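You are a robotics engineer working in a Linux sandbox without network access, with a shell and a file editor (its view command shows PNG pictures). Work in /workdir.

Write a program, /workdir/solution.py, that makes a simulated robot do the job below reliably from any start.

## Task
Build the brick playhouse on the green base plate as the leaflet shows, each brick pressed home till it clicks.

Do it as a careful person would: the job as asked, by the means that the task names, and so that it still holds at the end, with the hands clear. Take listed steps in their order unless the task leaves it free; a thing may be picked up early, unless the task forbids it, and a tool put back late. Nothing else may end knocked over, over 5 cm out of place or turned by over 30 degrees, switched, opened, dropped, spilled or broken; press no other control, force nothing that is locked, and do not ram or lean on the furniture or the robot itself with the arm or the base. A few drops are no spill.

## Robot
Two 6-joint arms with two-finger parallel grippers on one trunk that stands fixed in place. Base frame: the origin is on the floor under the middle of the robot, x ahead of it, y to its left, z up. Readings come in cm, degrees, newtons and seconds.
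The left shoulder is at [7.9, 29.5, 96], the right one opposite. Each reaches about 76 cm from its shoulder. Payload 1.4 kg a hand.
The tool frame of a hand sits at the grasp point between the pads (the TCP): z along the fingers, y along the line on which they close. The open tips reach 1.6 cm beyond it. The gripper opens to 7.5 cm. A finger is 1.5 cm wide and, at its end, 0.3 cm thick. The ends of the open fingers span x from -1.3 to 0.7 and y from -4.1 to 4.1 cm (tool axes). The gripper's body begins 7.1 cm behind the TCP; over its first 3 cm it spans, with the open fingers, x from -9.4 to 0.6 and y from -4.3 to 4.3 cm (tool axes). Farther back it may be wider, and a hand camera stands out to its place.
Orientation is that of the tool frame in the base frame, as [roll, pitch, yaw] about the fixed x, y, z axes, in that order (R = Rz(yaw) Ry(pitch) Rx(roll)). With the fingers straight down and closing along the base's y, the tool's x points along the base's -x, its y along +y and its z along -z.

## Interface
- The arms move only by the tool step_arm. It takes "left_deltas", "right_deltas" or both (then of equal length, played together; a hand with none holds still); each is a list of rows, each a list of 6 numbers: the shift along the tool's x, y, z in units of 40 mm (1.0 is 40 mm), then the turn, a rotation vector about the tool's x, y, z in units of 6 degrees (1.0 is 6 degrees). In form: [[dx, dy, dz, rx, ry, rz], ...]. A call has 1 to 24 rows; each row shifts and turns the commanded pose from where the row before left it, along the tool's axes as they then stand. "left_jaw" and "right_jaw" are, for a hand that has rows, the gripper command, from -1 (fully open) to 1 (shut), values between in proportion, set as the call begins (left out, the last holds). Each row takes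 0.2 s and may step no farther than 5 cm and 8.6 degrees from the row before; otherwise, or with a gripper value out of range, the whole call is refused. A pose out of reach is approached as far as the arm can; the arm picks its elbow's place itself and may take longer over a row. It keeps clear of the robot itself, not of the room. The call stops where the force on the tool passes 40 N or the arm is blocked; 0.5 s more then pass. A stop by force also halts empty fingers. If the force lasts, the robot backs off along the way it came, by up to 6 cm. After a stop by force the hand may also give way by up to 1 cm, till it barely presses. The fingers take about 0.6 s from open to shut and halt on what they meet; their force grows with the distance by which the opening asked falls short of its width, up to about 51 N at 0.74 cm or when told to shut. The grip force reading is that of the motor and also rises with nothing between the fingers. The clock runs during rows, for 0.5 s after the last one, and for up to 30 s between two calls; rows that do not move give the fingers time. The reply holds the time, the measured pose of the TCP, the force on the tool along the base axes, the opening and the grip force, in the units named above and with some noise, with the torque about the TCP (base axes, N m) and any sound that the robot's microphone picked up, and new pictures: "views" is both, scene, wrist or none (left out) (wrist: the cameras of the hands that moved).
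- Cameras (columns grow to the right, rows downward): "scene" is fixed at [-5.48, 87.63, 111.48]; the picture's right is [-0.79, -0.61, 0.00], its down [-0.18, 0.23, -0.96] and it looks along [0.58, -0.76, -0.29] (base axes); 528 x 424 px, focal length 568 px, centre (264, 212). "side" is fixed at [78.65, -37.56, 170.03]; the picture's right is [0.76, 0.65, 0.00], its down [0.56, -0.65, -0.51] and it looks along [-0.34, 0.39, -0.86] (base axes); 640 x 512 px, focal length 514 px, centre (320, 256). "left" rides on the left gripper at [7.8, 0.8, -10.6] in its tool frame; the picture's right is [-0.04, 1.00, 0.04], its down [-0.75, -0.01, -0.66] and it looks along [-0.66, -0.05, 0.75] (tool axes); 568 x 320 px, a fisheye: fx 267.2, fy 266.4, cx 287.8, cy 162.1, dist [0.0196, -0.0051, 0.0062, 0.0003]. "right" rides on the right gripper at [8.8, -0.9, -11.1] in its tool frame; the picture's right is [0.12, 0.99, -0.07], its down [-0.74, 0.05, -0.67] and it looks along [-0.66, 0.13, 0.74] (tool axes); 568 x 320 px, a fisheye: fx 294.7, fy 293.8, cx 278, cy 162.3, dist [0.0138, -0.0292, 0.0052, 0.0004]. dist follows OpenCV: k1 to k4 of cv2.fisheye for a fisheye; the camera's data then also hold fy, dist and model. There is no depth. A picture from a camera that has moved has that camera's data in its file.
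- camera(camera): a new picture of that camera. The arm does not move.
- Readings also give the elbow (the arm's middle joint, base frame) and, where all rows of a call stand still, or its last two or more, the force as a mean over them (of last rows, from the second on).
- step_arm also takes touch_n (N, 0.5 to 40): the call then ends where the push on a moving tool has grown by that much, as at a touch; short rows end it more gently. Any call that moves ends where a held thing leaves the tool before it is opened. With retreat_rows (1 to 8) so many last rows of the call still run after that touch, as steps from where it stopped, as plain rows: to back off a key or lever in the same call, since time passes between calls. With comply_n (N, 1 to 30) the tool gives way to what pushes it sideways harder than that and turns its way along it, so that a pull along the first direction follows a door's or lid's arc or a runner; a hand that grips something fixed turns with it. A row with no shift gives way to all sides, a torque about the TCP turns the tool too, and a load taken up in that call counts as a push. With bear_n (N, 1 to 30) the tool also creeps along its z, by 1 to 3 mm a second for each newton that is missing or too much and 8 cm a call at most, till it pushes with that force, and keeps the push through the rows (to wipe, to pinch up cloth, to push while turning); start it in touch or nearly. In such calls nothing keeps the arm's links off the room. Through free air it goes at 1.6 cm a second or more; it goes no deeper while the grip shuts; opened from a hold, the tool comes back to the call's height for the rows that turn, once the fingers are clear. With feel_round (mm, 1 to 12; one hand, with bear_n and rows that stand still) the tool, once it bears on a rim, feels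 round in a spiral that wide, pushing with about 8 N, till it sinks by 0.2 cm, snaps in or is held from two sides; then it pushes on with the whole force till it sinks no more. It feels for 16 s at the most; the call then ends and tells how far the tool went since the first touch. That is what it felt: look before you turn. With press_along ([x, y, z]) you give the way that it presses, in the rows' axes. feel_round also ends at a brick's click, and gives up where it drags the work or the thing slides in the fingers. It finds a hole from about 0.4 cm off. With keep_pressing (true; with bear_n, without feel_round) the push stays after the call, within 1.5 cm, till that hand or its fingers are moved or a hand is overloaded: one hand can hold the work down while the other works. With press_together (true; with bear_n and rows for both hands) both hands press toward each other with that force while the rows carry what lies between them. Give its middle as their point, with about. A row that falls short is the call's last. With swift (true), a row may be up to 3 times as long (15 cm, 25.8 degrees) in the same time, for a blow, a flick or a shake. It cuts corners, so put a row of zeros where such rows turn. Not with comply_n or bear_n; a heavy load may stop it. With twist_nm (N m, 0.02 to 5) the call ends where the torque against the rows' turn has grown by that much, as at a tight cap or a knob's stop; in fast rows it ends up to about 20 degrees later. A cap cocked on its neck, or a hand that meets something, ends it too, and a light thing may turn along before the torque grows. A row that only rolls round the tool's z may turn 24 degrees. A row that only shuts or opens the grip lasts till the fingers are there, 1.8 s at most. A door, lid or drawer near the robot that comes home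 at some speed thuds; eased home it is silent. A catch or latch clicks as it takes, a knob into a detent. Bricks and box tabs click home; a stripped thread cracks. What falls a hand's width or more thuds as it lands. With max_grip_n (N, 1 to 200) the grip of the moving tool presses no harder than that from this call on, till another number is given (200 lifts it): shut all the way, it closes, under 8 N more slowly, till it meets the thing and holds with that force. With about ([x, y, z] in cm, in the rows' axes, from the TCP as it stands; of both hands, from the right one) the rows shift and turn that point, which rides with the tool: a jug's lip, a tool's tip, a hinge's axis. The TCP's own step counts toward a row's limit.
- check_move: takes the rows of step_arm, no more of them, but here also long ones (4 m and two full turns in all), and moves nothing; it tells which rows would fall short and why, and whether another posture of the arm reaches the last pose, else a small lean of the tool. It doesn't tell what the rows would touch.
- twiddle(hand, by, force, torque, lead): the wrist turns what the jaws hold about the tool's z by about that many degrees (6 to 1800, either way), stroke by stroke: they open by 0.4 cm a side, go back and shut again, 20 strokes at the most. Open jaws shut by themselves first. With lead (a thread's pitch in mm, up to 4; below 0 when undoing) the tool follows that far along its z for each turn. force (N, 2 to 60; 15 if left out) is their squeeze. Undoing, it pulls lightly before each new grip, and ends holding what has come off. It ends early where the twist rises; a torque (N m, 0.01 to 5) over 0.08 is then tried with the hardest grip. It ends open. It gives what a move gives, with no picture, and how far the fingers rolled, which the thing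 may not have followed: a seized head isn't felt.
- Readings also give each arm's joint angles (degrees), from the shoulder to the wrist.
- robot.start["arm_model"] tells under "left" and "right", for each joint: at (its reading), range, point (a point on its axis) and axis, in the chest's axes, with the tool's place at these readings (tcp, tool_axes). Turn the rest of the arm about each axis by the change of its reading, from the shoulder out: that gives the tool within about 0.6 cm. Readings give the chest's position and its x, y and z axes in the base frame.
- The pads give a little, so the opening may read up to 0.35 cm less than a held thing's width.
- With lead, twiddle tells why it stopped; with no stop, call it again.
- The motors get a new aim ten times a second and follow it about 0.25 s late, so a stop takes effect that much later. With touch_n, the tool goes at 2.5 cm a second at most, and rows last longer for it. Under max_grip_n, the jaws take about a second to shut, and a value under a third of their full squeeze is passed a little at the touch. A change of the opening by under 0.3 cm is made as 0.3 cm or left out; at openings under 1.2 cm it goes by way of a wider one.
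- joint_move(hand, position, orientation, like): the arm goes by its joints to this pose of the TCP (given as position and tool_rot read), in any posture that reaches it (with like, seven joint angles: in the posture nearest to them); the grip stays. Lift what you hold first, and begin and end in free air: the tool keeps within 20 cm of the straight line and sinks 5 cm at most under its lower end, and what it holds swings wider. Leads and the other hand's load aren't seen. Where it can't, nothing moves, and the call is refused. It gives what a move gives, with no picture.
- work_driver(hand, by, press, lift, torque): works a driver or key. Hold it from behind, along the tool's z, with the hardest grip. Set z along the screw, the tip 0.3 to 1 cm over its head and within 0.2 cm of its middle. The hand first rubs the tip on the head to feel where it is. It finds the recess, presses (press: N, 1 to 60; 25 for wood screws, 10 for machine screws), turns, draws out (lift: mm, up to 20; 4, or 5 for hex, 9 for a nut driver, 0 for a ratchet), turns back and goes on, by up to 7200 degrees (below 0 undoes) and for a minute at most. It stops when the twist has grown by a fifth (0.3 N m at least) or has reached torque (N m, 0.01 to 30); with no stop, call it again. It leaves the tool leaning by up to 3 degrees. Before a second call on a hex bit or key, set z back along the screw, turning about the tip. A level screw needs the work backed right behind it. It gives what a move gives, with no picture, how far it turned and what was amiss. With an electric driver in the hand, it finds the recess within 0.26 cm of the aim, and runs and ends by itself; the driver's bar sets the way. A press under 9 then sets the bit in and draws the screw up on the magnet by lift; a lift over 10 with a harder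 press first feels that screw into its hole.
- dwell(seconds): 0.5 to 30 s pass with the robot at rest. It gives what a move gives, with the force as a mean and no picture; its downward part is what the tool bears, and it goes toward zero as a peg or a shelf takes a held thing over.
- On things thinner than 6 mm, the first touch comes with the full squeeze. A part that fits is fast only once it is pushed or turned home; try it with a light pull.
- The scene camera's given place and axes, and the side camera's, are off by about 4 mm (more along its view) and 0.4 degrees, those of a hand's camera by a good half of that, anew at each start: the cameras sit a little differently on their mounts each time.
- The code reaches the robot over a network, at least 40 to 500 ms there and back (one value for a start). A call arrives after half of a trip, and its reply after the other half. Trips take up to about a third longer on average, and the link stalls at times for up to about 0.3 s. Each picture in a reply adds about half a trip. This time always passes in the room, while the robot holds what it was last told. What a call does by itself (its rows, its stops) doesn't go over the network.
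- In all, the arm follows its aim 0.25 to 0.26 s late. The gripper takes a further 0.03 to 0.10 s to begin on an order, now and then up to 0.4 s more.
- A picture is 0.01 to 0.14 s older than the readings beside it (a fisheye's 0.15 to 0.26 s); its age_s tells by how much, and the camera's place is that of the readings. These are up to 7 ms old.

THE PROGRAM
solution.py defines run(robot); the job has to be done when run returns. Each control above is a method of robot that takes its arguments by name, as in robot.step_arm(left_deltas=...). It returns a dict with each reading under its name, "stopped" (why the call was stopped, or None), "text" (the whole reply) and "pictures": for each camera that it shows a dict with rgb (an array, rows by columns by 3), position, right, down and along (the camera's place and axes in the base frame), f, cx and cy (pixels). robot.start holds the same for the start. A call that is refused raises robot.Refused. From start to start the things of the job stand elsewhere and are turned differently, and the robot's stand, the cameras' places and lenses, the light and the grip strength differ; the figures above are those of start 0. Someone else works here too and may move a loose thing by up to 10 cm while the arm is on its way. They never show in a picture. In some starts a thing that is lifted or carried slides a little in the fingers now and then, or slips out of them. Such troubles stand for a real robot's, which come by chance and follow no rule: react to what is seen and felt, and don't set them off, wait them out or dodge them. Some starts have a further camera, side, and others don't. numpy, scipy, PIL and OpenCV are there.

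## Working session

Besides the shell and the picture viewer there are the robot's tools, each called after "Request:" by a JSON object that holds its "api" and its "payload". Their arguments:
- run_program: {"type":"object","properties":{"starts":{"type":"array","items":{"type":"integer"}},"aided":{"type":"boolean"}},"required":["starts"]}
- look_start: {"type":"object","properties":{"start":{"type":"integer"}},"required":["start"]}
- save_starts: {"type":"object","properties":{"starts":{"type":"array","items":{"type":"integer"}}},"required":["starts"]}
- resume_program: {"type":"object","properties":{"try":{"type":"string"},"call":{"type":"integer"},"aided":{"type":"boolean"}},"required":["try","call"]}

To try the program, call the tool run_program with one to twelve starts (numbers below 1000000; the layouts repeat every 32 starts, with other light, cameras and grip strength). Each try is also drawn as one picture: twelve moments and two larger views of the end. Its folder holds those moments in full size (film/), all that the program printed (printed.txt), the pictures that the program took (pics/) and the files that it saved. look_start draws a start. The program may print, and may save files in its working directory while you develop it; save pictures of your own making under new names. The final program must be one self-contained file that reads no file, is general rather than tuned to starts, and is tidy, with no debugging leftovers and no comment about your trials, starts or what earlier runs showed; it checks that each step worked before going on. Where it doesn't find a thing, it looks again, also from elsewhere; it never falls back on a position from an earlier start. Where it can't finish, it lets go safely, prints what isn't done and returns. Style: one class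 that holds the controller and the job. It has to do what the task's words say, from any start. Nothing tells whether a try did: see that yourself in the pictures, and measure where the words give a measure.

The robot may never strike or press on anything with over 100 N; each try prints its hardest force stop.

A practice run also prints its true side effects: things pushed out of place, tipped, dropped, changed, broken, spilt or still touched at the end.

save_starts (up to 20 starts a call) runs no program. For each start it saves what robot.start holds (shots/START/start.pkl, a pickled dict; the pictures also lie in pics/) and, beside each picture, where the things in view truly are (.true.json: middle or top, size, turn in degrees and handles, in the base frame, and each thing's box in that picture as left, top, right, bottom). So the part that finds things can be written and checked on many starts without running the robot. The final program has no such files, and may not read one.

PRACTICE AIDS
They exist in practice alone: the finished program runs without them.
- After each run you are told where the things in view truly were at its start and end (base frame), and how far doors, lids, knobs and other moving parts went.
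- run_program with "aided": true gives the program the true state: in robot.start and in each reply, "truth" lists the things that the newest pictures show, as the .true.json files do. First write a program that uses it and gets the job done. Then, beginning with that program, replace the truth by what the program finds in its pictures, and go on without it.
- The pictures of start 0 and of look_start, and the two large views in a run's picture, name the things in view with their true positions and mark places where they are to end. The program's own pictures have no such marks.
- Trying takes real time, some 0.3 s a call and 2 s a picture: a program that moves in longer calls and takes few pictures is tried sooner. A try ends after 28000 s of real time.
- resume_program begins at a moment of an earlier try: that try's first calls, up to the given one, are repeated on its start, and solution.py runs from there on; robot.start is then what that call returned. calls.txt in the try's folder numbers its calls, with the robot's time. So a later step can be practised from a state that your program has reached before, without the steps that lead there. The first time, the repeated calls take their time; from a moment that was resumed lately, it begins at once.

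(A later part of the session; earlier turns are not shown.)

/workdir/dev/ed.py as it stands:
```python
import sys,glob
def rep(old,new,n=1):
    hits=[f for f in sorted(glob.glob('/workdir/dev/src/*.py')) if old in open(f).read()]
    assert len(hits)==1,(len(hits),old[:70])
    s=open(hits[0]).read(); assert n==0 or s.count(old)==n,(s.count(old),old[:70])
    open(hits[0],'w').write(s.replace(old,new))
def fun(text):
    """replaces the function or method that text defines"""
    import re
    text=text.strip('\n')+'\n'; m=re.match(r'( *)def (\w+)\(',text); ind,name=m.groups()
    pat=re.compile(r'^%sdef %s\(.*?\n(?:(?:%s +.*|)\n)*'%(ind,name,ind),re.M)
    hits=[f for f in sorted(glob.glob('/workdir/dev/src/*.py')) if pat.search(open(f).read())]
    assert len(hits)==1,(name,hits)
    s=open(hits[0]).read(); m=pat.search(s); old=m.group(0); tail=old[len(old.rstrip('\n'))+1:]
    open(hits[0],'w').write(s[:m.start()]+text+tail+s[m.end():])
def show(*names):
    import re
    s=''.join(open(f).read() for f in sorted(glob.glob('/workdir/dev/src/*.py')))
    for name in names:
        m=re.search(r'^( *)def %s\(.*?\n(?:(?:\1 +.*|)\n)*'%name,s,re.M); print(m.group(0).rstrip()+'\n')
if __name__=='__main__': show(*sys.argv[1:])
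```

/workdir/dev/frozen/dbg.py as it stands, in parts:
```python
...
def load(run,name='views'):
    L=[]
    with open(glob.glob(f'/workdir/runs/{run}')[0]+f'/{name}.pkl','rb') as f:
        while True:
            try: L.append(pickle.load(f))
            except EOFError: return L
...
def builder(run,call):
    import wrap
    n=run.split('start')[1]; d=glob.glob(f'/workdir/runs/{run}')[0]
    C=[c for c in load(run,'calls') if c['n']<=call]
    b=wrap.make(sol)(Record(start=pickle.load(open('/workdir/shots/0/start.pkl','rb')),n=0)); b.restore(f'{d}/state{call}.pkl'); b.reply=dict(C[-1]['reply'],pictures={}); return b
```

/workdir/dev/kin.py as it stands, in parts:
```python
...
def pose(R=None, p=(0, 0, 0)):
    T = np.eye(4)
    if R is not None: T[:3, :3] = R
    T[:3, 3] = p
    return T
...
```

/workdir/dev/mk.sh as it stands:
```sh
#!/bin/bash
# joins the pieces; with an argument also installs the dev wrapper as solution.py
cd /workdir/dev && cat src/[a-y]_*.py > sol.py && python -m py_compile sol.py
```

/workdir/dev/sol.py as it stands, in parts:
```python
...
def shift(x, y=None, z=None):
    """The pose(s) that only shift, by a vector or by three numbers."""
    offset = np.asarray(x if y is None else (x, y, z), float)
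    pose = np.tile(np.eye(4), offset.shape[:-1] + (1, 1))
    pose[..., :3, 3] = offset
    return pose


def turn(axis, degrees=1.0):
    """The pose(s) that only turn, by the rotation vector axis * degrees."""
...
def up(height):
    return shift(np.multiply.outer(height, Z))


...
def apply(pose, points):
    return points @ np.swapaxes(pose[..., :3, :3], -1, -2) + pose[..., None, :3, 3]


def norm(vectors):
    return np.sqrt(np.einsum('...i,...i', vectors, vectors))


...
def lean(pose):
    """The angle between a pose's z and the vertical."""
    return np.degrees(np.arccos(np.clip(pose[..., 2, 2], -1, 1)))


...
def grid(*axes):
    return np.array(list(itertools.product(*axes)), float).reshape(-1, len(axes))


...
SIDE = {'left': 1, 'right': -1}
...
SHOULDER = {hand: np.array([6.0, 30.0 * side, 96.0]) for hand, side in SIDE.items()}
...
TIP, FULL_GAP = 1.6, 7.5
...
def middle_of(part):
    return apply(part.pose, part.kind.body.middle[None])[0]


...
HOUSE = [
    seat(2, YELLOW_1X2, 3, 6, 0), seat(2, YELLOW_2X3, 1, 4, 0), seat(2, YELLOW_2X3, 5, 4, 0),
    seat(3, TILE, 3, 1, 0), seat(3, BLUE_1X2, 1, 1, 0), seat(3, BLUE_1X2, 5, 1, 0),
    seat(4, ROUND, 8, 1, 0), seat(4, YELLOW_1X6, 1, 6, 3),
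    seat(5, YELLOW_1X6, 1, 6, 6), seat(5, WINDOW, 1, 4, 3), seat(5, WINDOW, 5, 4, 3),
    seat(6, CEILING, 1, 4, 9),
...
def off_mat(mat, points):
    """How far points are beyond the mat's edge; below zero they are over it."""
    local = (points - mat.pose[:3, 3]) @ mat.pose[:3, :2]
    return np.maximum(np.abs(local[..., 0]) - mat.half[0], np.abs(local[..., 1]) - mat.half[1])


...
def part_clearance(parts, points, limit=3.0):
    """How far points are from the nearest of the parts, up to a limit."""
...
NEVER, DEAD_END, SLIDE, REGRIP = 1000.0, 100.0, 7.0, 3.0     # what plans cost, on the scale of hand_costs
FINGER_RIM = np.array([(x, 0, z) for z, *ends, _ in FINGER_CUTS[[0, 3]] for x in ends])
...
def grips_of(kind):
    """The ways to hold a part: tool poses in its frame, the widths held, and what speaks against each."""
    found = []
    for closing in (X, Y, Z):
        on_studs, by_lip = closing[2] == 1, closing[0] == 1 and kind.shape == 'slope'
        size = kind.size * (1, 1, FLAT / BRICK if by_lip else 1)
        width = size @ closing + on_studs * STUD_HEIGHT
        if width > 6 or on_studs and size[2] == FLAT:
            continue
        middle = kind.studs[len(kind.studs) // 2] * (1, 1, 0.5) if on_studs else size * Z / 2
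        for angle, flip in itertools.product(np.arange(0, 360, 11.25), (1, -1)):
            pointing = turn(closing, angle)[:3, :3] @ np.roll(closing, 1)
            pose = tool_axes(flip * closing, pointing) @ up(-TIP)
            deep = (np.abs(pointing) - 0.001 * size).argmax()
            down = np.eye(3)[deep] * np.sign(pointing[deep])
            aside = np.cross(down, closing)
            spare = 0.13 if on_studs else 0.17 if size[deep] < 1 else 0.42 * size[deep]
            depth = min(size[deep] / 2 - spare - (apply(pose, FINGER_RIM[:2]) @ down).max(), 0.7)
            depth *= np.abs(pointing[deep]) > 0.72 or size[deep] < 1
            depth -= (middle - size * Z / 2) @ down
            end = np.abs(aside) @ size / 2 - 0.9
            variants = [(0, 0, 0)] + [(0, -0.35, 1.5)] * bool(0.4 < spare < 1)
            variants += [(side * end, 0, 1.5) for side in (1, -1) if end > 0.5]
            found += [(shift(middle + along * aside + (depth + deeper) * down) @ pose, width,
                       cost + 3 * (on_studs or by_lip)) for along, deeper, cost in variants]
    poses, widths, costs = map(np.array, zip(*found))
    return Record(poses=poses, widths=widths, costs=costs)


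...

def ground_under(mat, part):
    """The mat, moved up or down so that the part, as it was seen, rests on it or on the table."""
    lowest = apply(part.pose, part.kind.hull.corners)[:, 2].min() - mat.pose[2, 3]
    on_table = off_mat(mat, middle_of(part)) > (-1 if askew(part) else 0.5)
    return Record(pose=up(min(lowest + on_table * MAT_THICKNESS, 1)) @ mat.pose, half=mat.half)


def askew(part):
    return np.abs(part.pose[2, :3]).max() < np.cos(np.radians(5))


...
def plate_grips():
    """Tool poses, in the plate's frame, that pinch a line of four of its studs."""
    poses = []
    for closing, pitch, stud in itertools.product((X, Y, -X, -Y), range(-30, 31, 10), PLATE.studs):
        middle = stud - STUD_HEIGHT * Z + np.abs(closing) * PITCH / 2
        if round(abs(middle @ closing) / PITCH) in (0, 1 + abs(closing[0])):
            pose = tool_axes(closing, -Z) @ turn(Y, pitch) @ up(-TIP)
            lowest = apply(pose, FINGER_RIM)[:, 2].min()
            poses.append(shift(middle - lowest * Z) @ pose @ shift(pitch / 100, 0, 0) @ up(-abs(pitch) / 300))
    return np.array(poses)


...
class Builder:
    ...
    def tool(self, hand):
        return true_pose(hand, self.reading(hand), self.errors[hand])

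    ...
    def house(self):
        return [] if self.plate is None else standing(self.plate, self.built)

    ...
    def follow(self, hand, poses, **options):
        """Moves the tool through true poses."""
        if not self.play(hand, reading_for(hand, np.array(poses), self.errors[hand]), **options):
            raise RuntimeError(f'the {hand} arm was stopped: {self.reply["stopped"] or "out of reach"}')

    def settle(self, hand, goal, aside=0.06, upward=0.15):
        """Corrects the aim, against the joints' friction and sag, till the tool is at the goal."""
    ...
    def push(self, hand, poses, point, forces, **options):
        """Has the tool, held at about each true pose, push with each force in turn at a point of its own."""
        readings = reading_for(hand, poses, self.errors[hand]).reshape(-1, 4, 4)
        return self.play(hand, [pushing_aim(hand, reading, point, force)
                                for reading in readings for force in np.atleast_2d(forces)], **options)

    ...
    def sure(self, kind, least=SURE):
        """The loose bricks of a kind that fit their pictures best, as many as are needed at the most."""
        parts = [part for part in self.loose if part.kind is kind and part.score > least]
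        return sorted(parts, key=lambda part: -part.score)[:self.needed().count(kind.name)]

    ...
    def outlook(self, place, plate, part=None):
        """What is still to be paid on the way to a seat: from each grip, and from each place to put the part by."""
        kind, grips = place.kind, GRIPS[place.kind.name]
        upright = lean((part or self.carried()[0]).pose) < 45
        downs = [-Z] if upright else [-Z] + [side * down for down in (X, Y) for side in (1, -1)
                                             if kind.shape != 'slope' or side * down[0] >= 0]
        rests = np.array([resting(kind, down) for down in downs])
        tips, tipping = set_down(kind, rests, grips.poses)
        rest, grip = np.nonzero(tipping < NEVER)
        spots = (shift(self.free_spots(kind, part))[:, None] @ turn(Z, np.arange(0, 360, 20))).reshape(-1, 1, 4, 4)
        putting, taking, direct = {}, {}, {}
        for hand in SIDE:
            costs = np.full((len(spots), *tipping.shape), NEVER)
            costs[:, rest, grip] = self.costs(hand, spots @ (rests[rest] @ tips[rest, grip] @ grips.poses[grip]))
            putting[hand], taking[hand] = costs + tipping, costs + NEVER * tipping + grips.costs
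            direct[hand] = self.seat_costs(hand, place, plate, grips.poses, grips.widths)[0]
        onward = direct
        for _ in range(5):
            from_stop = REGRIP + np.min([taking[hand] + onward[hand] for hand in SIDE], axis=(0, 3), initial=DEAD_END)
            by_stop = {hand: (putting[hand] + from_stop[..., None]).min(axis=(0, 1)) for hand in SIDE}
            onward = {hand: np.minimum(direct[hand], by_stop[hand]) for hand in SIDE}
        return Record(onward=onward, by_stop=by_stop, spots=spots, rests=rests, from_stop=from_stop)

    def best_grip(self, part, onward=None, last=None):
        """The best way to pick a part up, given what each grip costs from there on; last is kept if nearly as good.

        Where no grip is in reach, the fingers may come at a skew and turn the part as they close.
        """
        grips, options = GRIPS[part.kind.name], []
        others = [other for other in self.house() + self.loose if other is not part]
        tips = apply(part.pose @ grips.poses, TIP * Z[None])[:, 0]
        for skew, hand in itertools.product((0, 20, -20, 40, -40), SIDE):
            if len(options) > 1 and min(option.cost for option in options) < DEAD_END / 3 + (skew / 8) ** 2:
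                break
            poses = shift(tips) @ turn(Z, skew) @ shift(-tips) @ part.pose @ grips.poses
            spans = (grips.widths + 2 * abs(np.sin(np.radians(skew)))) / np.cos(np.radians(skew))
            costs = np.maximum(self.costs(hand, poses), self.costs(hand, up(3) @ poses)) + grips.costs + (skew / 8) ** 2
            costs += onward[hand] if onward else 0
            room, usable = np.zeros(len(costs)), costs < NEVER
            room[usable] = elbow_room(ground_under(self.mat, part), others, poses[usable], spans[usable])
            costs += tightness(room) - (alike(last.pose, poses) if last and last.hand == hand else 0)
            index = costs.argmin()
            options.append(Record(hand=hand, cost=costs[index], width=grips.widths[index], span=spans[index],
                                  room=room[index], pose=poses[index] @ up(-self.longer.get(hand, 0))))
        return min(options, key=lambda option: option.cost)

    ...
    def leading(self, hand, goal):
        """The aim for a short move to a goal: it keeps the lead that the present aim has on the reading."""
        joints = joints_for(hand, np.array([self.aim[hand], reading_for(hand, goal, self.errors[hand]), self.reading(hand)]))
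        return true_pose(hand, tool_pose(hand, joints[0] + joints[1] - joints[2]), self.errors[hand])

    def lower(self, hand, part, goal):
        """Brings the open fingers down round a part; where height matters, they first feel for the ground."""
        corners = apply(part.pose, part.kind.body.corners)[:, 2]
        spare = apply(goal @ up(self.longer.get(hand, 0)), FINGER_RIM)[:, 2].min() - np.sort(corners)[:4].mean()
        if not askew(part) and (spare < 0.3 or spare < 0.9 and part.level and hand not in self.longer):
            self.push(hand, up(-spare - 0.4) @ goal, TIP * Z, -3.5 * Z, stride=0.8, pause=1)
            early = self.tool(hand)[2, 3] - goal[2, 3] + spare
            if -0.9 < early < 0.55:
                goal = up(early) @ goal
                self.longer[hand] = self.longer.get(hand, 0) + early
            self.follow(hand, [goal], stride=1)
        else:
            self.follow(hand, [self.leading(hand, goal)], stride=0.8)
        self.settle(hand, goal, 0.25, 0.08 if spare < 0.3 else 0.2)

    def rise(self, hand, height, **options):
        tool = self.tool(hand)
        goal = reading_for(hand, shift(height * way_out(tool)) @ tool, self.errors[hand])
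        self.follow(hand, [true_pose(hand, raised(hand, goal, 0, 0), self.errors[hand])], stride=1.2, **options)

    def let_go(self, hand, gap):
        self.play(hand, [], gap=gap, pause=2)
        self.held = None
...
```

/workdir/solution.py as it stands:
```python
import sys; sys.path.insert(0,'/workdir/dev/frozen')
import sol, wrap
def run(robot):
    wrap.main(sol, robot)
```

View /workdir/v/a.png

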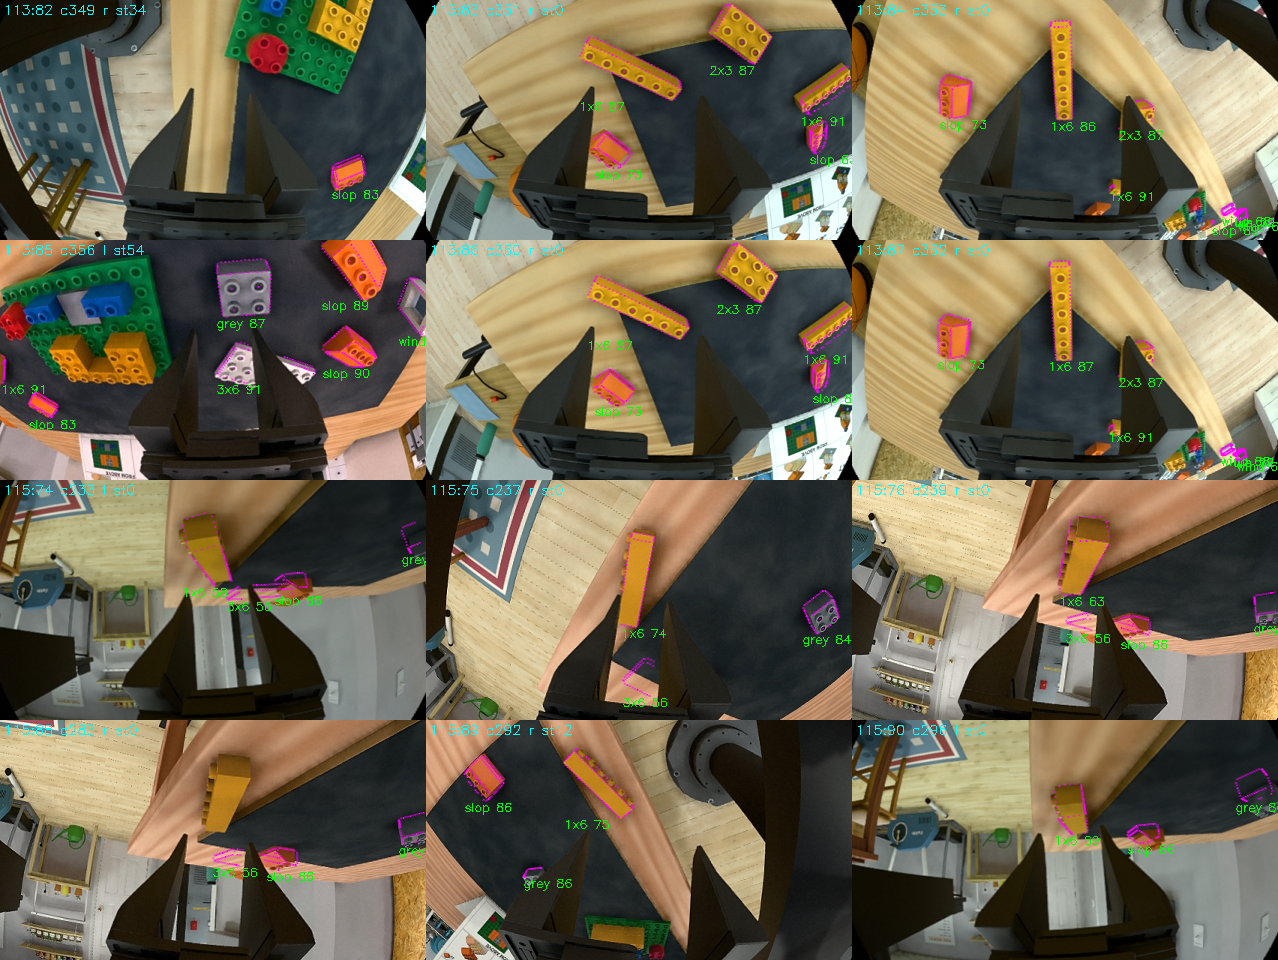

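```bash
cd /workdir/dev; python - <<'EOF'
from ed import *
fun('''
    def free_spots(self, corners, leaving):
        """Poses on the mat where a part with these corners lies clear: some handy for either arm, some for both."""
        depth, width = self.mat.half - 2
        spots = apply(self.mat.pose, grid(np.arange(-depth, depth, 1.5), np.arange(-width, width, 1.5), [0]))
        left, right = (np.abs(norm((spots - SHOULDER[hand])[:, :2]) - 36) for hand in SIDE)
        parts = [part for part in self.house() + self.loose + self.keep_free if part is not leaving]
        foot = grid(*(np.linspace(-half, half, int(half) + 3) for half in np.abs(corners).max(axis=0)[:2]), [0.5])
        found = []
        for yaw in range(0, 180, 20):
            points, chosen = spots[:, None] + apply(turn(Z, yaw), foot), []
            room = np.minimum(part_clearance(parts, points, 6), -3 * off_mat(self.mat, points)).min(axis=1)
            for away in (left, right, np.maximum(left, right)) * 3:
                cost = (away / 10) ** 2 + 6 * np.exp(-room / 1.5) + NEVER * (room < 0.9)
                cost += 3 * sum(norm(spots - spot) < 4 for spot in chosen)
                if cost.min() < NEVER:
                    chosen.append(spots[cost.argmin()])
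            found += [shift(spot) @ turn(Z, yaw + more) for spot in chosen for more in (0, 180)]
        if not found:
            raise RuntimeError('there is no free place on the mat')
        return np.array(found)
''')
rep("spots = (shift(self.free_spots(kind, part))[:, None] @ turn(Z, np.arange(0, 360, 20))).reshape(-1, 1, 4, 4)",
    "spots = self.free_spots(np.vstack(apply(rests, kind.body.corners)), part)[:, None]")
rep('''            putting[hand], taking[hand] = costs + tipping, costs + NEVER * tipping + grips.costs
''','''            putting[hand] = costs + tipping
            taking[hand] = costs + NEVER * tipping + grips.costs + flat_view(rests[:, None] @ grips.poses)
''')
rep('''            costs += onward[hand] if onward else 0
''','''            costs += flat_view(poses) + (onward[hand] if onward else 0)
''')
rep('''def ground_under(''','''def flat_view(poses):
    """What speaks against picking a part up with the hand's camera low over the ground."""
    return 12 * np.maximum(-poses[..., 2, 0] - 0.35, 0)


def ground_under(''')
rep("spare = 0.13 if on_studs","spare = 0.06 if on_studs")
fun('''
    def lower(self, hand, part, goal):
        """Brings the open fingers down round a part; where height matters, they first feel for the ground.

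        To close on a brick's studs and hollow underside, they have to stay on the ground.
        """
        corners = apply(part.pose, part.kind.body.corners)[:, 2]
        spare = apply(goal @ up(self.longer.get(hand, 0)), FINGER_RIM)[:, 2].min() - np.sort(corners)[:4].mean()
        if not askew(part) and (spare < 0.3 or spare < 0.9 and part.level and hand not in self.longer):
            self.push(hand, up(-spare - 0.4) @ goal, TIP * Z, -3.5 * Z, stride=0.8, pause=1)
            early = self.tool(hand)[2, 3] - goal[2, 3] + spare
            if -0.9 < early < 0.55:
                goal = up(early) @ goal
                self.longer[hand] = self.longer.get(hand, 0) + early
            if spare < 0.3 and abs(goal[:3, 1] @ part.pose[:3, 2]) > 0.7:
                self.settle(hand, up(-spare - 0.1) @ goal, 0.3, 0.3)
                return
            self.follow(hand, [goal], stride=1)
        else:
            self.follow(hand, [self.leading(hand, goal)], stride=0.8)
        self.settle(hand, goal, 0.25, 0.08 if spare < 0.3 else 0.2)
''')
EOF
sh mk.sh; cat tplan.py; python - <<'EOF'
from dbg import *
for run,call,n in (('024_start113',349,7),('024_start115',229,8)):
    b=builder(run,call); place=HOUSE[n]
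    for p in b.sure(place.kind):
        t=time.time(); o=b.outlook(place,b.plate,p); g=b.best_grip(p,o.onward)
        print(middle_of(p),{h:o.onward[h].min().round(1) for h in SIDE},o.from_stop.min(0),g.hand,g.cost,180-lean(g.pose),g.pose[2,0],time.time()-t)
EOF
```

```text
from dbg import *
b=builder('021_start14',151); L0=list(b.loose); rng=np.random.default_rng(0)
for n in (7,9,13):
  place=HOUSE[n]; k=place.kind; b.built=HOUSE[:n]
  for down in k.downs[1:]:
    out=[]; t=time.process_time()
    for xy in ((38,-38),(54,10)):
        p=Record(kind=k,pose=shift(*xy,b.mat.pose[2,3])@turn(Z,rng.uniform(0,360))@resting(k,down),level=True,score=.9); s=''
        for it in range(7):
            b.loose=L0+[p]; b.held=None; g=b.best_grip(p,b.outlook(place,b.plate,p).onward)
            if g.cost>DEAD_END: s+='DEAD'; break
            b.loose=L0; b.held=Record(hand=g.hand,kind=k,width=g.width,pose=inv(g.pose)@p.pose); b.tool=lambda h,g=g:g.pose
            c,_=b.seat_costs(g.hand,place,b.plate,b.held_grip(),g.width); st=b.best_stop(b.outlook(place,b.plate)); s+='%s%d/%.1f'%(g.hand[0],180-lean(g.pose),g.width)
            if min(st.cost+1,DEAD_END)>=c[0]: s+=' seat'; break
            s+='>%d%s '%(180-lean(st.pose@st.tip@b.held_grip()[0]),'t'*bool(norm(step_of(st.tip)[3:])>1)); p=Record(kind=k,pose=st.pose,level=True,score=.9)
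        out.append(s)
    print(k.name[-12:],down.round(0),' | '.join(out),'%.1fs'%(time.process_time()-t))
[ 55.79 -17.25  76.8 ] {'left': np.float64(2.7), 'right': np.float64(9.2)} [6.36] right 12.63766175052158 0.28320031221778663 -0.004605762191755404 0.2253115177154541
[ 51.54 -41.71  76.25] {'left': np.float64(2.7), 'right': np.float64(9.2)} [6.36] right 12.38753230296977 1.3020199473859577 -0.022550233676389714 0.19430303573608398
[ 32.42 -23.14  74.26] {'left': np.float64(0.0), 'right': np.float64(0.2)} [ 3.01 11.11 11.11 22.59 22.59] right 21.550880285267976 35.30157416297706 0.5777614519999899 0.5816648006439209
```

```bash
cd /workdir; sed -n '/=== 9 /,/=== 11/p' runs/024_start99/log.txt | grep -v "seat\|held sc" | cut -c1-330; sed -n '/=== 16 /,$p' runs/024_start99/log.txt | cut -c1-130 | grep -v "held sc"; grep -A3 -B8 "not over" runs/024_start125/log.txt | cut -c1-130; grep "site\|slid" runs/024*/log.txt | cut -c15-
```

```text
[298|97] === 9 white window t 649.0 cpu 45 min 16.3
[298|97] pick white window [21.13 31.32 75.66] lean 1 sc 0.84
   !! stopped None ["left hand out of reach, approached as far as the arm can: row 13 (row 13: the arm would meet the robot's body; short by 0.6 cm and 1.0 degrees)"]
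step 5: the left arm was stopped: out of reach; trying again
[300|97] pick white window [ 21.82 -22.36  75.8 ] lean 0 sc 0.86
[307|98]   grip right sc 0.89 slant 0 miss [ 0.08 -0.01  0.12] {'left': 0.17, 'right': -0.12}
[325|109]   engaged True [] slant 2
[329|110]   off [-0.03 -0.03  0.02] right slant 0
[332|110]      heard click
[334|111]   HOME ['click'] 1
[334|111] === 10 white window t 734.7 cpu 50 min 19.4
[334|111] pick white window [21.13 31.32 75.66] lean 1 sc 0.84
   !! stopped None ["left hand out of reach, approached as far as the arm can: row 12 (row 12: the arm would meet the robot's body; short by 0.8 cm and 1.0 degrees)"]
step 5: the left arm was stopped: out of reach; trying again
[336|111] pick white window [21.13 31.32 75.66] lean 1 sc 0.84
[340|112]   grip left sc 0.75 slant 11 miss [ 0.07  0.01 -0.11] {'left': 0.17, 'right': -0.12}
[343|113]   put down [42.17 22.52 74.03] lean 0 tip 0
[350|114] pick white window [42.17 22.52 75.95] lean 0 sc 0.80
[354|115]   grip left sc 0.92 slant 11 miss [-0.09  0.11 -0.09] {'left': 0.17, 'right': -0.12}
[364|119]      heard click
[364|119]   engaged True ['click'] slant 10
[368|120]   HOME ['click'] 0
[368|120] === 11 white 3x6 plate t 801.7 cpu 55 min 21.0
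[536|164] === 16 orange slope t 1119.8 cpu 72 min 29.4
[536|164] pick orange slope [ 16.63 -36.28  74.11] lean 9 sc 0.77
step 8: the orange slope is not where it was; trying again
[548|169] pick orange slope [ 17.01 -36.17  74.02] lean 10 sc 0.76
step 8: the orange slope is not where it was; trying again
[553|171] pick orange slope [ 16.73 -36.41  73.77] lean 9 sc 0.72
step 8: there is no clear way for the right arm; trying again
[553|171] pick orange slope [ 16.73 -36.41  73.77] lean 9 sc 0.72
[562|172]   grip right sc 0.69 slant 24 miss [ 0.08 -0.11  0.07] {'left': 0.17, 'right': -0.21}
[565|173]   put down [ 40.4  -19.11  74.16] lean 0 tip 0
step 8: there is no clear way for the right arm; trying again
[565|173]   put down [ 40.92 -38.66  74.16] lean 0 tip 0
[571|174] pick orange slope [ 40.92 -38.66  75.12] lean 0 sc 0.80
[577|175]   grip right sc 0.91 slant 11 miss [-0.01 -0.09  0.08] {'left': 0.17, 'right': -0.21}
[582|177]   seat [0.34 0.52 3.67] aside [-0.61  0.53] rot [-0.2 -0.  -0.5] Fz 0.5
[589|178]   seat [ 0.04 -0.29  0.42] aside [-0.12 -0.28] rot [ 0.2 -0.2  0.1] Fz 4.3
[590|179]   seat [0.03 0.02 0.29] aside [0.01 0.01] rot [-0.1 -0.1 -0.4] Fz 2.3
[591|179]      heard click
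[591|179]   engaged True ['click'] slant 11
[595|180]   HOME ['click'] 0
[595|180] === 17 dark grey 2x2 brick t 1222.8 cpu 81 min 31.5
[595|180] pick dark grey 2x2 brick [ 28.65 -48.16  74.75] lean 0 sc 0.76
[602|181]   grip right sc 0.90 slant 10 miss [-0.02  0.07 -0.01] {'left': 0.17, 'right': -0.21}
[608|183]   seat [0.17 0.18 2.1 ] aside [-0.41  0.19] rot [-0.5  0.2 -0.6] Fz -0.1
[611|184]   seat [0.08 0.03 0.28] aside [-0.03  0.03] rot [-0.1 -0.3  0.1] Fz 3.6
[612|184]      heard pop
[612|185]   seat [ 0.06  0.02 -0.02] aside [ 0.26 -0.  ] rot [-0.  -0.3  0. ] Fz 19.1
[612|185]   engaged True ['pop'] slant 10
[613|185]      heard click
[616|186]   off [ 0.03 -0.02 -0.03] right slant 9
[622|187]   off [ 0.01 -0.01 -0.02] right slant 9
[627|188]   off [ 0.03 -0.01 -0.04] right slant 9
[632|189]   off [-0.01 -0.01 -0.01] right slant 9
[638|190]   off [ 0.03  0.01 -0.02] right slant 10
[643|191]   off [ 0.02  0.   -0.03] right slant 10
[643|191]   HOME ['pop', 'click'] 5
The playhouse is built.
[643|191] === 18 getting the hands clear t 1314.7 cpu 85 min 33.7
[644|191] END built 18 t 1320.2 cpu 85 MB 560
[134|40]   engaged True ['click'] slant 1
[138|41]   HOME ['click'] 0
[138|41] === 1 yellow 2x3 brick t 321.1 cpu 39 min 5.9
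[138|41] pick yellow 2x3 brick [57.57 35.34 76.12] lean 0 sc 0.90
[144|42]   grip left sc 0.91 slant 11 miss [ 0.09 -0.11  0.01] {'left': -0.14}
[147|43]   held sc 0.81 [ 0.03  0.16  0.05  0.   -0.19 -0.  ] gap 4.65
[149|44]   held sc 0.80 [-0.02  0.02  0.03 -0.   -0.05  0.  ] gap 4.65
[149|44]   seat [-0.58 -3.29  3.1 ] aside [-3.57  0.23] rot [-0.1  0.  -0.3] Fz -0.3
step 2: the yellow 2x3 brick is not over its seat; trying again
[151|45]   held sc 0.81 [ 0.   -0.    0.01 -0.    0.    0.  ] gap 4.65
[151|45]   seat [-0.15 -0.29  4.  ] aside [-0.55 -0.09] rot [ 0.1  0.3 -0.4] Fz 0.3
[154|46]   held sc 0.83 [ 0.    0.   -0.01 -0.01 -0.05  0.01] gap 4.65
101/log.txt:[47|20] site [41.66  4.87] 88 -> [41.66  4.87] 88 [ 9.07 13.42  9.07] 0
102/log.txt:[40|17] site [ 63.57 -12.73] -78 -> [ 51.5  -17.08] 68 [1104.71 1104.71   42.96] 3
102/log.txt:[94|27] site [ 65.38 -12.34] -77 -> [ 51.26 -21.07] 104 [1102.34 1102.34   36.79] 1
102/log.txt:[225|53] slid [ 51.31 -20.83] -75
110/log.txt:[52|21] site [40.3   1.55] -12 -> [40.3   1.55] -12 [ 9.97 11.55  9.97] 0
113/log.txt:[38|17] site [59.91  2.03] 82 -> [55.84 -1.01] 6 [965.37 964.29  73.8 ] 2
113/log.txt:[87|25] site [61.29 -1.45] 86 -> [52.43  6.65] -83 [ 866.87 1011.43   64.73] 3
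113/log.txt:[139|33] slid [54.65  5.91] 94
115/log.txt:[37|16] site [40.15  8.87] -23 -> [40.15  8.87] 156 [11.64  9.59  9.59] 0
119/log.txt:[46|19] site [ 62.87 -10.09] 17 -> [ 49.68 -26.87] 94 [230.04 667.24  43.64] 2
119/log.txt:[89|27] slid [ 60.84 -11.86] 31
119/log.txt:[102|29] slid [ 49.07 -25.71] 95
125/log.txt:[63|27] site [54.36 -7.26] -81 -> [50.6  10.29] 76 [622.55 205.83  37.92] 2
125/log.txt:[81|31] site [54.36 -7.26] -81 -> [50.6  10.29] 76 [585.87 193.53  36.86] 1
125/log.txt:[117|36] slid [50.95  8.52] -104
99/log.txt:[66|26] site [44.09 -1.75] 1 -> [44.09 -1.75] 1 [ 7.13 11.39  7.13] 0
```

```bash
cd /workdir; grep -h "HOME" runs/02[0-4]*/log.txt | sed 's/.*HOME//; s/\] .*/]/' | sort | uniq -c; grep -h "heard" runs/024*/log.txt | sed 's/.*heard//' | sort | uniq -c; cd dev; python - <<'EOF'
from dbg import *
C=load('024_start99','calls')
for c in C:
    if c['n'] in (591,612,613): print(c['n'],c['reply']['text'][:900].replace('\n',' | '),'\n')
EOF
cd ..; for r in 99 115 102 119 113; do grep -B3 -A6 "heard.*pop" runs/024_start$r/log.txt | grep "heard\|===\|HOME" | cut -c1-60 | tr '\n' ' '; echo; done
```

```text
      1  ['click', 'pop', 'click', 'pop', 'click']
     13  ['click', 'pop', 'click']
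    203  ['click']
      1  ['pop', 'click']
    105  click
      4  click, pop
      4  pop
      1  pop, click
591 time: 1217.7 | left_position: [24.02, 50.75, 100.78] | left_tool_rot: [-179.0, -1.8, -132.0] | left_wrist_force: [0.5, 0.6, -0.1] | left_moment: [0.03, 0.0, 0.02] | left_finger_gap: 7.5 | left_gripper_force: 0.0 | left_joint angles: [-49.4, 12.2, 0.0, 85.1, 84.5, 89.1, -1.3] | left_elbow: [10.89, 35.71, 121.79] | right_position: [43.08, 0.71, 85.07] | right_tool_rot: [178.1, 14.3, -176.3] | right_wrist_force: [-2.0, -1.9, 19.7] | right_moment: [-0.08, 0.09, -0.07] | right_finger_gap: 4.67 | right_gripper_force: 56.6 | right_joint angles: [39.0, 47.5, 0.0, 66.3, 53.3, 96.6, 34.3] | right_elbow: [22.71, -16.52, 113.91] | right joints allow a turn about the tool's z of: [80.0, -160.0] | chest position: [-0.01, -0.02, 95.99] | chest axes: [[1.0, 0.0, 0.0003], [0.0, 1.0, 0.0], [-0.0003, 0.0, 1.0]] | heard: click 

612 time: 1254.5 | left_position: [24.02, 50.76, 100.78] | left_tool_rot: [-179.0, -1.8, -132.0] | left_wrist_force: [0.3, 1.2, 0.4] | left_moment: [0.01, 0.01, 0.06] | left_finger_gap: 7.5 | left_gripper_force: 0.1 | left_joint angles: [-49.4, 12.2, 0.0, 85.1, 84.5, 89.1, -1.3] | left_elbow: [10.89, 35.71, 121.79] | right_position: [41.42, 1.52, 87.06] | right_tool_rot: [177.9, 12.9, -176.5] | right_wrist_force: [0.7, 0.3, 19.1] | right_moment: [0.18, -0.18, -0.01] | right_finger_gap: 3.08 | right_gripper_force: 56.5 | right_joint angles: [40.7, 45.9, 0.0, 64.4, 58.1, 96.1, 36.4] | right_elbow: [21.89, -16.31, 114.41] | right joints allow a turn about the tool's z of: [80.0, -160.0] | chest position: [-0.01, -0.02, 95.99] | chest axes: [[1.0, 0.0, 0.0003], [0.0, 1.0, 0.0], [-0.0003, 0.0, 1.0]] | heard: pop 

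613 time: 1256.3 | left_position: [24.02, 50.75, 100.78] | left_tool_rot: [-179.0, -1.8, -132.0] | left_wrist_force: [0.9, 1.1, 0.4] | left_moment: [0.02, -0.02, 0.01] | left_finger_gap: 7.5 | left_gripper_force: 0.1 | left_joint angles: [-49.4, 12.2, 0.0, 85.1, 84.5, 89.1, -1.3] | left_elbow: [10.89, 35.71, 121.79] | right_position: [41.48, 1.67, 87.46] | right_tool_rot: [177.4, 13.8, -176.6] | right_wrist_force: [-2.4, -3.0, 1.7] | right_moment: [0.0, 0.01, 0.0] | right_finger_gap: 3.08 | right_gripper_force: 57.0 | right_joint angles: [40.8, 44.9, 0.0, 65.2, 57.2, 96.2, 36.3] | right_elbow: [21.59, -16.49, 114.72] | right joints allow a turn about the tool's z of: [80.0, -160.0] | chest position: [0.01, -0.02, 95.99] | chest axes: [[1.0, 0.0, 0.0], [0.0, 1.0, 0.0], [0.0, 0.0, 1.0]] | heard: click 

[86|33]      heard click, pop [87|33]      heard click [90|34]   HOME ['click', 'pop', 'click'] 0 [90|34] === 1 yellow 2x3 brick t 232.4 cpu 23 min 4.1 [201|64]      heard click, pop [212|66]      heard click [214|67]   HOME ['click', 'pop', 'click'] 1 [214|67] === 6 red round brick t 480.4 cpu 36 min 10.8 [612|184]      heard pop [613|185]      heard click 
[149|44]      heard click, pop [157|45]      heard click [159|46]   HOME ['click', 'pop', 'click'] 1 [159|46] === 5 blue 1x2 brick t 358.4 cpu 29 min 7.7 
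[461|115]      heard click [462|115]      heard pop [463|115]      heard click [465|116]   HOME ['click', 'pop', 'click'] 0 [465|116] === 7 yellow 1x6 brick t 853.5 cpu 52 min 21.9 [555|143]      heard click [557|143]      heard pop [562|144]      heard click [564|145]   HOME ['click', 'pop', 'click'] 1 [564|145] === 11 white 3x6 plate t 1056.1 cpu 62 min 28.2 
[484|121]      heard click [486|121]      heard pop [491|122]      heard click [493|123]   HOME ['click', 'pop', 'click'] 1 [493|123] === 11 white 3x6 plate t 935.4 cpu 49 min 23.0 [602|149]      heard click, pop [609|150]      heard click [611|151]   HOME ['click', 'pop', 'click'] 1 [611|151] === 14 orange slope t 1151.7 cpu 58 min 29.1 
[195|48]      heard click [196|48]      heard pop, click [199|49]   HOME ['click', 'pop', 'click'] 0 [199|49] === 3 grey tile t 364.9 cpu 28 min 7.9 
```

```bash
cd /workdir; sed -n '/site/,/=== 0 y/p' runs/024_start102/log.txt | grep -v "seat\|held sc\|grip" | cut -c1-100;  sed -n '/site/,/=== 0 y/p' runs/024_start113/log.txt | grep -v "seat\|held sc\|grip" | cut -c1-150;  sed -n '/site/,/=== 0 y/p' runs/024_start119/log.txt | grep -v "seat\|held sc\|grip" | cut -c1-150; dev/cl 024_start113 76 88;  dev/cl 024_start119 78 102
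```

```text
[40|17] site [ 63.57 -12.73] -78 -> [ 51.5  -17.08] 68 [1104.71 1104.71   42.96] 3
[40|17] pick white window [ 51.88 -26.02  77.77] lean 0 sc 0.94
[52|19]   put down [ 44.95 -44.32  75.62] lean 0 tip 0
[58|20] pick yellow 1x6 brick [ 47.99 -26.73  76.78] lean 0 sc 0.93
[68|22]   put down [ 52.83 -44.43  75.62] lean 0 tip 0
[75|23] pick orange slope [54.2  -5.35 76.72] lean 0 sc 0.87
[85|25]   put down [ 49.1  -30.72  75.62] lean 0 tip 0
step 1: the base plate has been moved; trying again
[94|27] site [ 65.38 -12.34] -77 -> [ 51.26 -21.07] 104 [1102.34 1102.34   36.79] 1
[94|27] pick orange slope [ 49.1  -30.72  76.58] lean 0 sc 0.80
[103|29]   put down [ 50.42 -33.8   75.66] lean 0 tip 0
[109|30] pick orange slope [ 50.42 -33.8   76.62] lean 0 sc 0.80
[117|32]   put down [ 50.42 -33.8   75.66] lean 0 tip 0
[123|33] pick orange slope [ 50.42 -33.8   76.62] lean 0 sc 0.80
[131|35]   put down [ 50.42 -33.8   75.66] lean 0 tip 0
[137|36] pick orange slope [ 50.42 -33.8   76.62] lean 0 sc 0.80
[145|38]   put down [ 50.42 -33.8   75.66] lean 0 tip 0
[151|39] pick orange slope [ 50.42 -33.8   76.62] lean 0 sc 0.80
[161|41]   put down [ 50.42 -33.8   75.66] lean 0 tip 0
[167|42] pick orange slope [ 50.42 -33.8   76.62] lean 0 sc 0.80
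[177|44]   put down [ 50.42 -33.8   75.66] lean 0 tip 0
[183|45] pick orange slope [ 50.42 -33.8   76.62] lean 0 sc 0.80
[192|47]   put down [ 50.42 -33.8   75.66] lean 0 tip 0
[198|48] pick orange slope [ 50.42 -33.8   76.62] lean 0 sc 0.80
[206|50]   put down [ 50.42 -33.8   75.66] lean 0 tip 0
[225|53] slid [ 51.31 -20.83] -75
[225|53] === 0 yellow 1x2 brick t 377.9 cpu 31 min 7.3
[38|17] site [59.91  2.03] 82 -> [55.84 -1.01] 6 [965.37 964.29  73.8 ] 2
[38|17] pick dark grey 2x2 brick [47.02  2.65 76.72] lean 0 sc 0.87
[50|19]   put down [49.85 19.67 76.01] lean 0 tip 0
[57|20] pick white window [51.85  4.11 77.71] lean 0 sc 0.93
[69|22]   put down [51.21 35.07 76.01] lean 0 tip 0
   !! stopped stopped in row 2 (left hand): the held thing left the tool; the commanded pose is now the measured one 
step 1: the base plate has not come along; trying again
[87|25] site [61.29 -1.45] 86 -> [52.43  6.65] -83 [ 866.87 1011.43   64.73] 3
[87|25] pick yellow 2x3 brick [51.36  9.88 76.79] lean 0 sc 0.86
[98|27]   put down [45.54 34.74 76.01] lean 0 tip 0
[104|28] pick white 3x6 plate [57.56 19.71 76.06] lean 0 sc 0.89
[115|30]   put down [61.01 21.82 76.01] lean 0 tip 0
[139|33] slid [54.65  5.91] 94
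[139|33] === 0 yellow 1x2 brick t 251.4 cpu 23 min 4.7
[46|19] site [ 62.87 -10.09] 17 -> [ 49.68 -26.87] 94 [230.04 667.24  43.64] 2
[46|19] pick yellow 1x6 brick [ 45.74 -27.48  75.01] lean 0 sc 0.87
[57|21]   put down [ 48.81 -41.92  74.3 ] lean 0 tip 0
[64|22] pick dark grey 2x2 brick [ 48.95 -15.44  75.4 ] lean 2 sc 0.79
[71|24]   put down [ 55.59 -38.89  74.3 ] lean 0 tip 0
   !! stopped stopped in row 8 (right hand): the held thing left the tool; the commanded pose is now the measured one 
[89|27] slid [ 60.84 -11.86] 31
[102|29] slid [ 49.07 -25.71] 95
[102|29] === 0 yellow 1x2 brick t 223.9 cpu 17 min 4.0
76 l 16 [55.4 -1.1 81.1] lag [-0.2  0.1 -0.4] sl 29 gap 6.08 F [ 1. -0.  2.] slack 5 {'gap': 6.05}  
77 l 0 [55.4 -1.1 81.1] lag [-0.2  0.1 -0.4] sl 29 gap 6.08 F [ 1.  0. -0.] slack 13   
78 l 1 [55.3 -0.9 79.1] lag [-0.   0.  -0.1] sl 29 gap 6.08 F [ 1. -0.  1.] slack 15   
79 l 1 [55.4 -1.  79.1] lag [-0.   0.  -0.1] sl 29 gap 6.08 F [-3.  3.  1.] slack 14   
80 l 2 [55.2 -0.9 77.9] lag [-0.9  0.5 -1.4] sl 26 gap 6.08 F [-9.  6.  3.] slack 14   
81 l 0 [55.2 -1.  77.9] lag [-0.9  0.6 -1.5] sl 26 gap 5.63 F [ 1. -1.  4.] slack 15 {'gap': 4.72}  
82 l 8 [54.7 -0.6 78. ] lag [-0.2  6.4 -1.5] sl 27 gap 4.76 F [-0.  0.  1.] slack 18   stopped in row 2 (left hand): the held thing left the tool; the commanded pose is now the measured one
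83 l 1 [54.7 -0.6 78. ] lag [0. 0. 0.] sl 29 gap 4.76 F [ 1. -1. -1.] slack 25   
84 l 0 [54.7 -0.7 78. ] lag [0. 0. 0.] sl 29 gap 5.15 F [ 0.  0. -0.] slack 25 {'gap': 5.18}  
85 l 1 [54.6 -0.4 82. ] lag [ 0.1 -0.3  0.5] sl 29 gap 5.15 F [-1.  0. -1.] slack 20   
86 l 5 [53.1  5.7 89.6] lag [ 0.  -0.2  0.5] sl 19 gap 7.45 F [ 2. -1. -1.] slack 6 {'gap': 7.5}  
87 l 0 [53.1  5.7 89.5] lag [ 0.  -0.2  0.6] sl 19 gap 7.45 F [ 2. -0. -0.] slack 6   
88 l 5 [51.1 10.5 81.6] lag [ 0.  -0.4  0.3] sl 10 gap 4.65 F [ 4. -2.  1.] slack 10 {'gap': np.float64(4.69)}  
78 r 13 [ 58.7 -11.4  79.5] lag [0.1 0.2 0. ] sl 21 gap 6.06 F [ 1. -0.  0.] slack 11 {'gap': 6.05}  
79 r 0 [ 58.7 -11.4  79.5] lag [0.1 0.2 0. ] sl 21 gap 6.06 F [0. 1. 0.] slack 13   
80 r 1 [ 58.8 -11.2  78.5] lag [ 0.   0.1 -0.3] sl 21 gap 6.06 F [ 0. -0.  0.] slack 14   
81 r 1 [ 58.8 -11.3  78. ] lag [ 0.   0.1 -0.3] sl 21 gap 6.06 F [0. 1. 0.] slack 15   
82 r 2 [ 58.6 -11.3  76.9] lag [-0.9 -0.3 -1.6] sl 18 gap 6.06 F [2. 1. 3.] slack 15   
83 r 0 [ 58.6 -11.2  76.8] lag [-0.9 -0.4 -1.6] sl 18 gap 5.64 F [-3. -2.  2.] slack 16 {'gap': 4.72}  
84 r 8 [ 56.7 -15.2  77.1] lag [ -7.2 -16.1  -1.1] sl 18 gap 4.76 F [0. 0. 0.] slack 17   stopped in row 8 (right hand): the held thing left the tool; the commanded pose is now the measured one
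85 r 1 [ 56.7 -15.2  77.1] lag [0. 0. 0.] sl 23 gap 4.76 F [-0.  0. -0.] slack 38   
86 r 0 [ 56.7 -15.2  77.2] lag [ 0.   0.  -0.2] sl 23 gap 5.15 F [1. 1. 0.] slack 38 {'gap': 5.18}  
87 r 1 [ 56.3 -15.4  81.2] lag [0.4 0.2 0.5] sl 22 gap 5.15 F [-4.  0. -2.] slack 34   
88 r 5 [ 56.4 -14.1  84.1] lag [0.3 0.4 0.2] sl 21 gap 7.46 F [-2. -1.  0.] slack 26 {'gap': 7.5}  
89 r 0 [ 56.4 -14.1  84.1] lag [0.3 0.4 0.2] sl 21 gap 7.46 F [-1. -1. -0.] slack 26   
90 r 3 [ 53.8 -14.5  79.4] lag [-0.   0.3  0. ] sl 11 gap 6.06 F [ 8.  3. -1.] slack 23 {'gap': 6.05}  
91 r 0 [ 53.8 -14.5  79.3] lag [0.  0.4 0.1] sl 11 gap 6.06 F [ 0. -0. -0.] slack 23   
92 r 1 [ 53.5 -14.3  77.9] lag [0.3 0.5 0.2] sl 11 gap 6.06 F [-5. -2.  0.] slack 25   
93 r 1 [ 53.8 -14.1  77.8] lag [0.3 0.5 0.2] sl 12 gap 6.06 F [-1. -0. -0.] slack 25   
94 r 2 [ 53.7 -14.1  76.7] lag [-0.3  0.2 -0.8] sl 10 gap 6.06 F [-7. -2.  3.] slack 25   
95 r 0 [ 53.7 -14.1  76.7] lag [-0.3  0.2 -0.9] sl 10 gap 5.64 F [-3. -1.  1.] slack 26 {'gap': 4.72}  
97 r 8 [ 48.6 -33.6  76.7] lag [-0.4 -0.6 -0.7] sl 8 gap 5.64 F [0. 1. 2.] slack 18   
98 r 1 [ 48.6 -33.6  76.7] lag [-0. -0. -0.] sl 9 gap 5.64 F [2. 0. 0.] slack 18   
99 r 0 [ 48.5 -33.7  76.8] lag [ 0.   0.1 -0.1] sl 9 gap 6.03 F [ 2. -0.  0.] slack 18 {'gap': 6.06}  
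100 r 1 [ 48.  -33.6  81. ] lag [ 0.6 -0.   0.2] sl 9 gap 6.03 F [ 4. -0. -2.] slack 18   
101 r 15 [ 48.4 -27.2  85.6] lag [ 0.1  0.2 -0.1] sl 1 gap 7.49 F [-3. -1.  0.] slack 19 {'gap': 7.5}  
102 r 0 [ 48.4 -27.2  85.6] lag [ 0.1  0.2 -0.1] sl 1 gap 7.49 F [-2.  0.  0.] slack 19   
```

```bash
cd /workdir/dev; python - <<'EOF'
from ed import *
rep('''            poses.append(shift(middle - lowest * Z) @ pose @ shift(pitch / 100, 0, 0) @ up(-abs(pitch) / 300))
''','''            poses.append(shift(middle - lowest * Z + max(pitch / 40, -0.3) * np.cross(Z, closing)) @ pose)
''')
rep('''        parts = [part for part in self.house() + self.loose + self.keep_free if part is not leaving]
''','''        parts = [part for part in self.house() + self.loose if part is not leaving]
''')
rep('''            room = np.minimum(part_clearance(parts, points, 6), -3 * off_mat(self.mat, points)).min(axis=1)
''','''            room = np.min([part_clearance(parts, points, 6), part_clearance(self.keep_free, points, 7.5) - 1.5,
                           -3 * off_mat(self.mat, points)], axis=(0, 2))
''')
EOF
sh mk.sh; ./pv 024_start99:164,168,169,170,171,172 after; ./cl 024_start99 537 566 | cut -c1-110
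```

```text
537 l 23 [ 24.   50.8 100.8] lag [ 0.1 -0.2  0.2] sl 1 gap 7.5 F [ 1.  1. -1.] slack -1   
538 r 11 [ 18.2 -36.5  79.6] lag [-0.4  0.3  0.2] sl 20 gap 4.99 F [ 1. -0. -0.] slack 8 {'gap': np.float64(5.
539 r 0 [ 18.2 -36.5  79.6] lag [-0.4  0.3  0.2] sl 20 gap 4.99 F [-0.  1. -0.] slack 29   
540 r 3 [ 18.8 -37.5  81. ] lag [-0.3  0.2  0.4] sl 22 gap 4.99 F [-0.  0.  0.] slack 32 {'gap': np.float64(5.
541 r 0 [ 18.8 -37.5  81. ] lag [-0.3  0.2  0.4] sl 22 gap 4.99 F [-0.  1. -1.] slack 34   
542 r 3 [ 18.5 -36.5  79.3] lag [-0.4  0.2  0.3] sl 21 gap 4.99 F [-0. -0. -1.] slack 30 {'gap': np.float64(4.
543 r 0 [ 18.5 -36.5  79.3] lag [-0.4  0.2  0.3] sl 21 gap 4.99 F [ 0. -1. -0.] slack 30   
544 r 1 [ 18.6 -36.5  82. ] lag [-0.2  0.   0.3] sl 20 gap 4.99 F [ 4. -2. -2.] slack 32   
545 r 6 [ 22.6 -35.2  83.7] lag [-0.3  0.1  0.1] sl 24 gap 7.47 F [ 2. -1. -0.] slack 27 {'gap': 7.5}  
546 r 0 [ 22.6 -35.2  83.7] lag [-0.3  0.1  0.1] sl 24 gap 7.47 F [-1.  0.  0.] slack 27   
547 r 3 [ 21.9 -34.1  80.3] lag [-0.2  0.   0.3] sl 24 gap 7.47 F [-1. -0.  1.] slack 31 {'gap': 7.5}  
548 r 0 [ 21.9 -34.1  80.3] lag [-0.2  0.   0.3] sl 24 gap 7.47 F [-1. -0.  1.] slack 35   
549 r 5 [ 19.6 -36.2  79.4] lag [-0.2  0.   0.2] sl 8 gap 4.49 F [ 1. -0.  0.] slack 23 {'gap': np.float64(4.4
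550 r 0 [ 19.6 -36.2  79.4] lag [-0.2  0.   0.2] sl 8 gap 4.49 F [ 1. -1. -1.] slack 23   
551 r 1 [ 19.6 -36.1  82. ] lag [-0.  -0.1  0.4] sl 9 gap 4.49 F [ 0. -0. -1.] slack 26   
552 r 13 [ 19.1 -37.8  89.4] lag [-0.3  0.1  0.2] sl 16 gap 7.47 F [ 2. -0. -0.] slack 10 {'gap': 7.5}  
553 r 0 [ 19.1 -37.8  89.4] lag [-0.3  0.1  0.2] sl 16 gap 7.47 F [ 1. -1.  1.] slack 17   
554 r 19 [ 19.8 -36.6  79.3] lag [-0.5  0.1  0.1] sl 20 gap 4.99 F [-0. -0.  0.] slack -3 {'gap': np.float64(4
555 r 0 [ 19.8 -36.6  79.3] lag [-0.5  0.1  0.1] sl 20 gap 4.99 F [-0.  0.  2.] slack 33   
556 r 2 [ 19.8 -36.5  77.9] lag [-0.2  0.1  0.1] sl 20 gap 4.37 F [-1. -1.  2.] slack 33 {'gap': np.float64(4.
557 r 1 [ 19.8 -36.4  77.9] lag [-0.3  0.2  0.2] sl 20 gap 4.37 F [-1. -1.  0.] slack 33   
558 r 1 [ 19.5 -36.4  77.9] lag [-0.2  0.1  0.3] sl 20 gap 4.37 F [ 3. -1. -2.] slack 33   
559 r 1 [ 19.5 -36.3  78. ] lag [-0.   0.1  0.3] sl 20 gap 4.37 F [ 0.  0. -3.] slack 33   
560 r 1 [ 19.6 -36.3  78.1] lag [-0.1 -0.   0.3] sl 20 gap 4.37 F [-4. -0.  2.] slack 33   
561 r 1 [ 19.7 -36.4  78.1] lag [-0.1 -0.   0.2] sl 20 gap 4.37 F [ 2. -0. -2.] slack 33   
562 r 1 [ 19.7 -36.5  75.2] lag [-0.2  0.1  0.2] sl 20 gap 4.37 F [-0.  0. -0.] slack 32   
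563 r 0 [ 19.6 -36.5  75.2] lag [-0.   0.1  0.2] sl 20 gap 3.08 F [ 0. -1.  2.] slack 32 {'gap': 0}  
564 r 1 [ 19.6 -36.5  77.9] lag [-0.1  0.   0.3] sl 20 gap 3.08 F [ 1. -0. -3.] slack 33   
565 r 0 [ 19.7 -36.5  77.9] lag [-0.1 -0.   0.3] sl 20 gap 3.08 F [ 1.  0. -1.] slack 33   
566 r 12 [ 41.7 -41.1  79.2] lag [-0.3  0.1 -0.2] sl 31 gap 3.08 F [-1.  1.  0.] slack 24   
```

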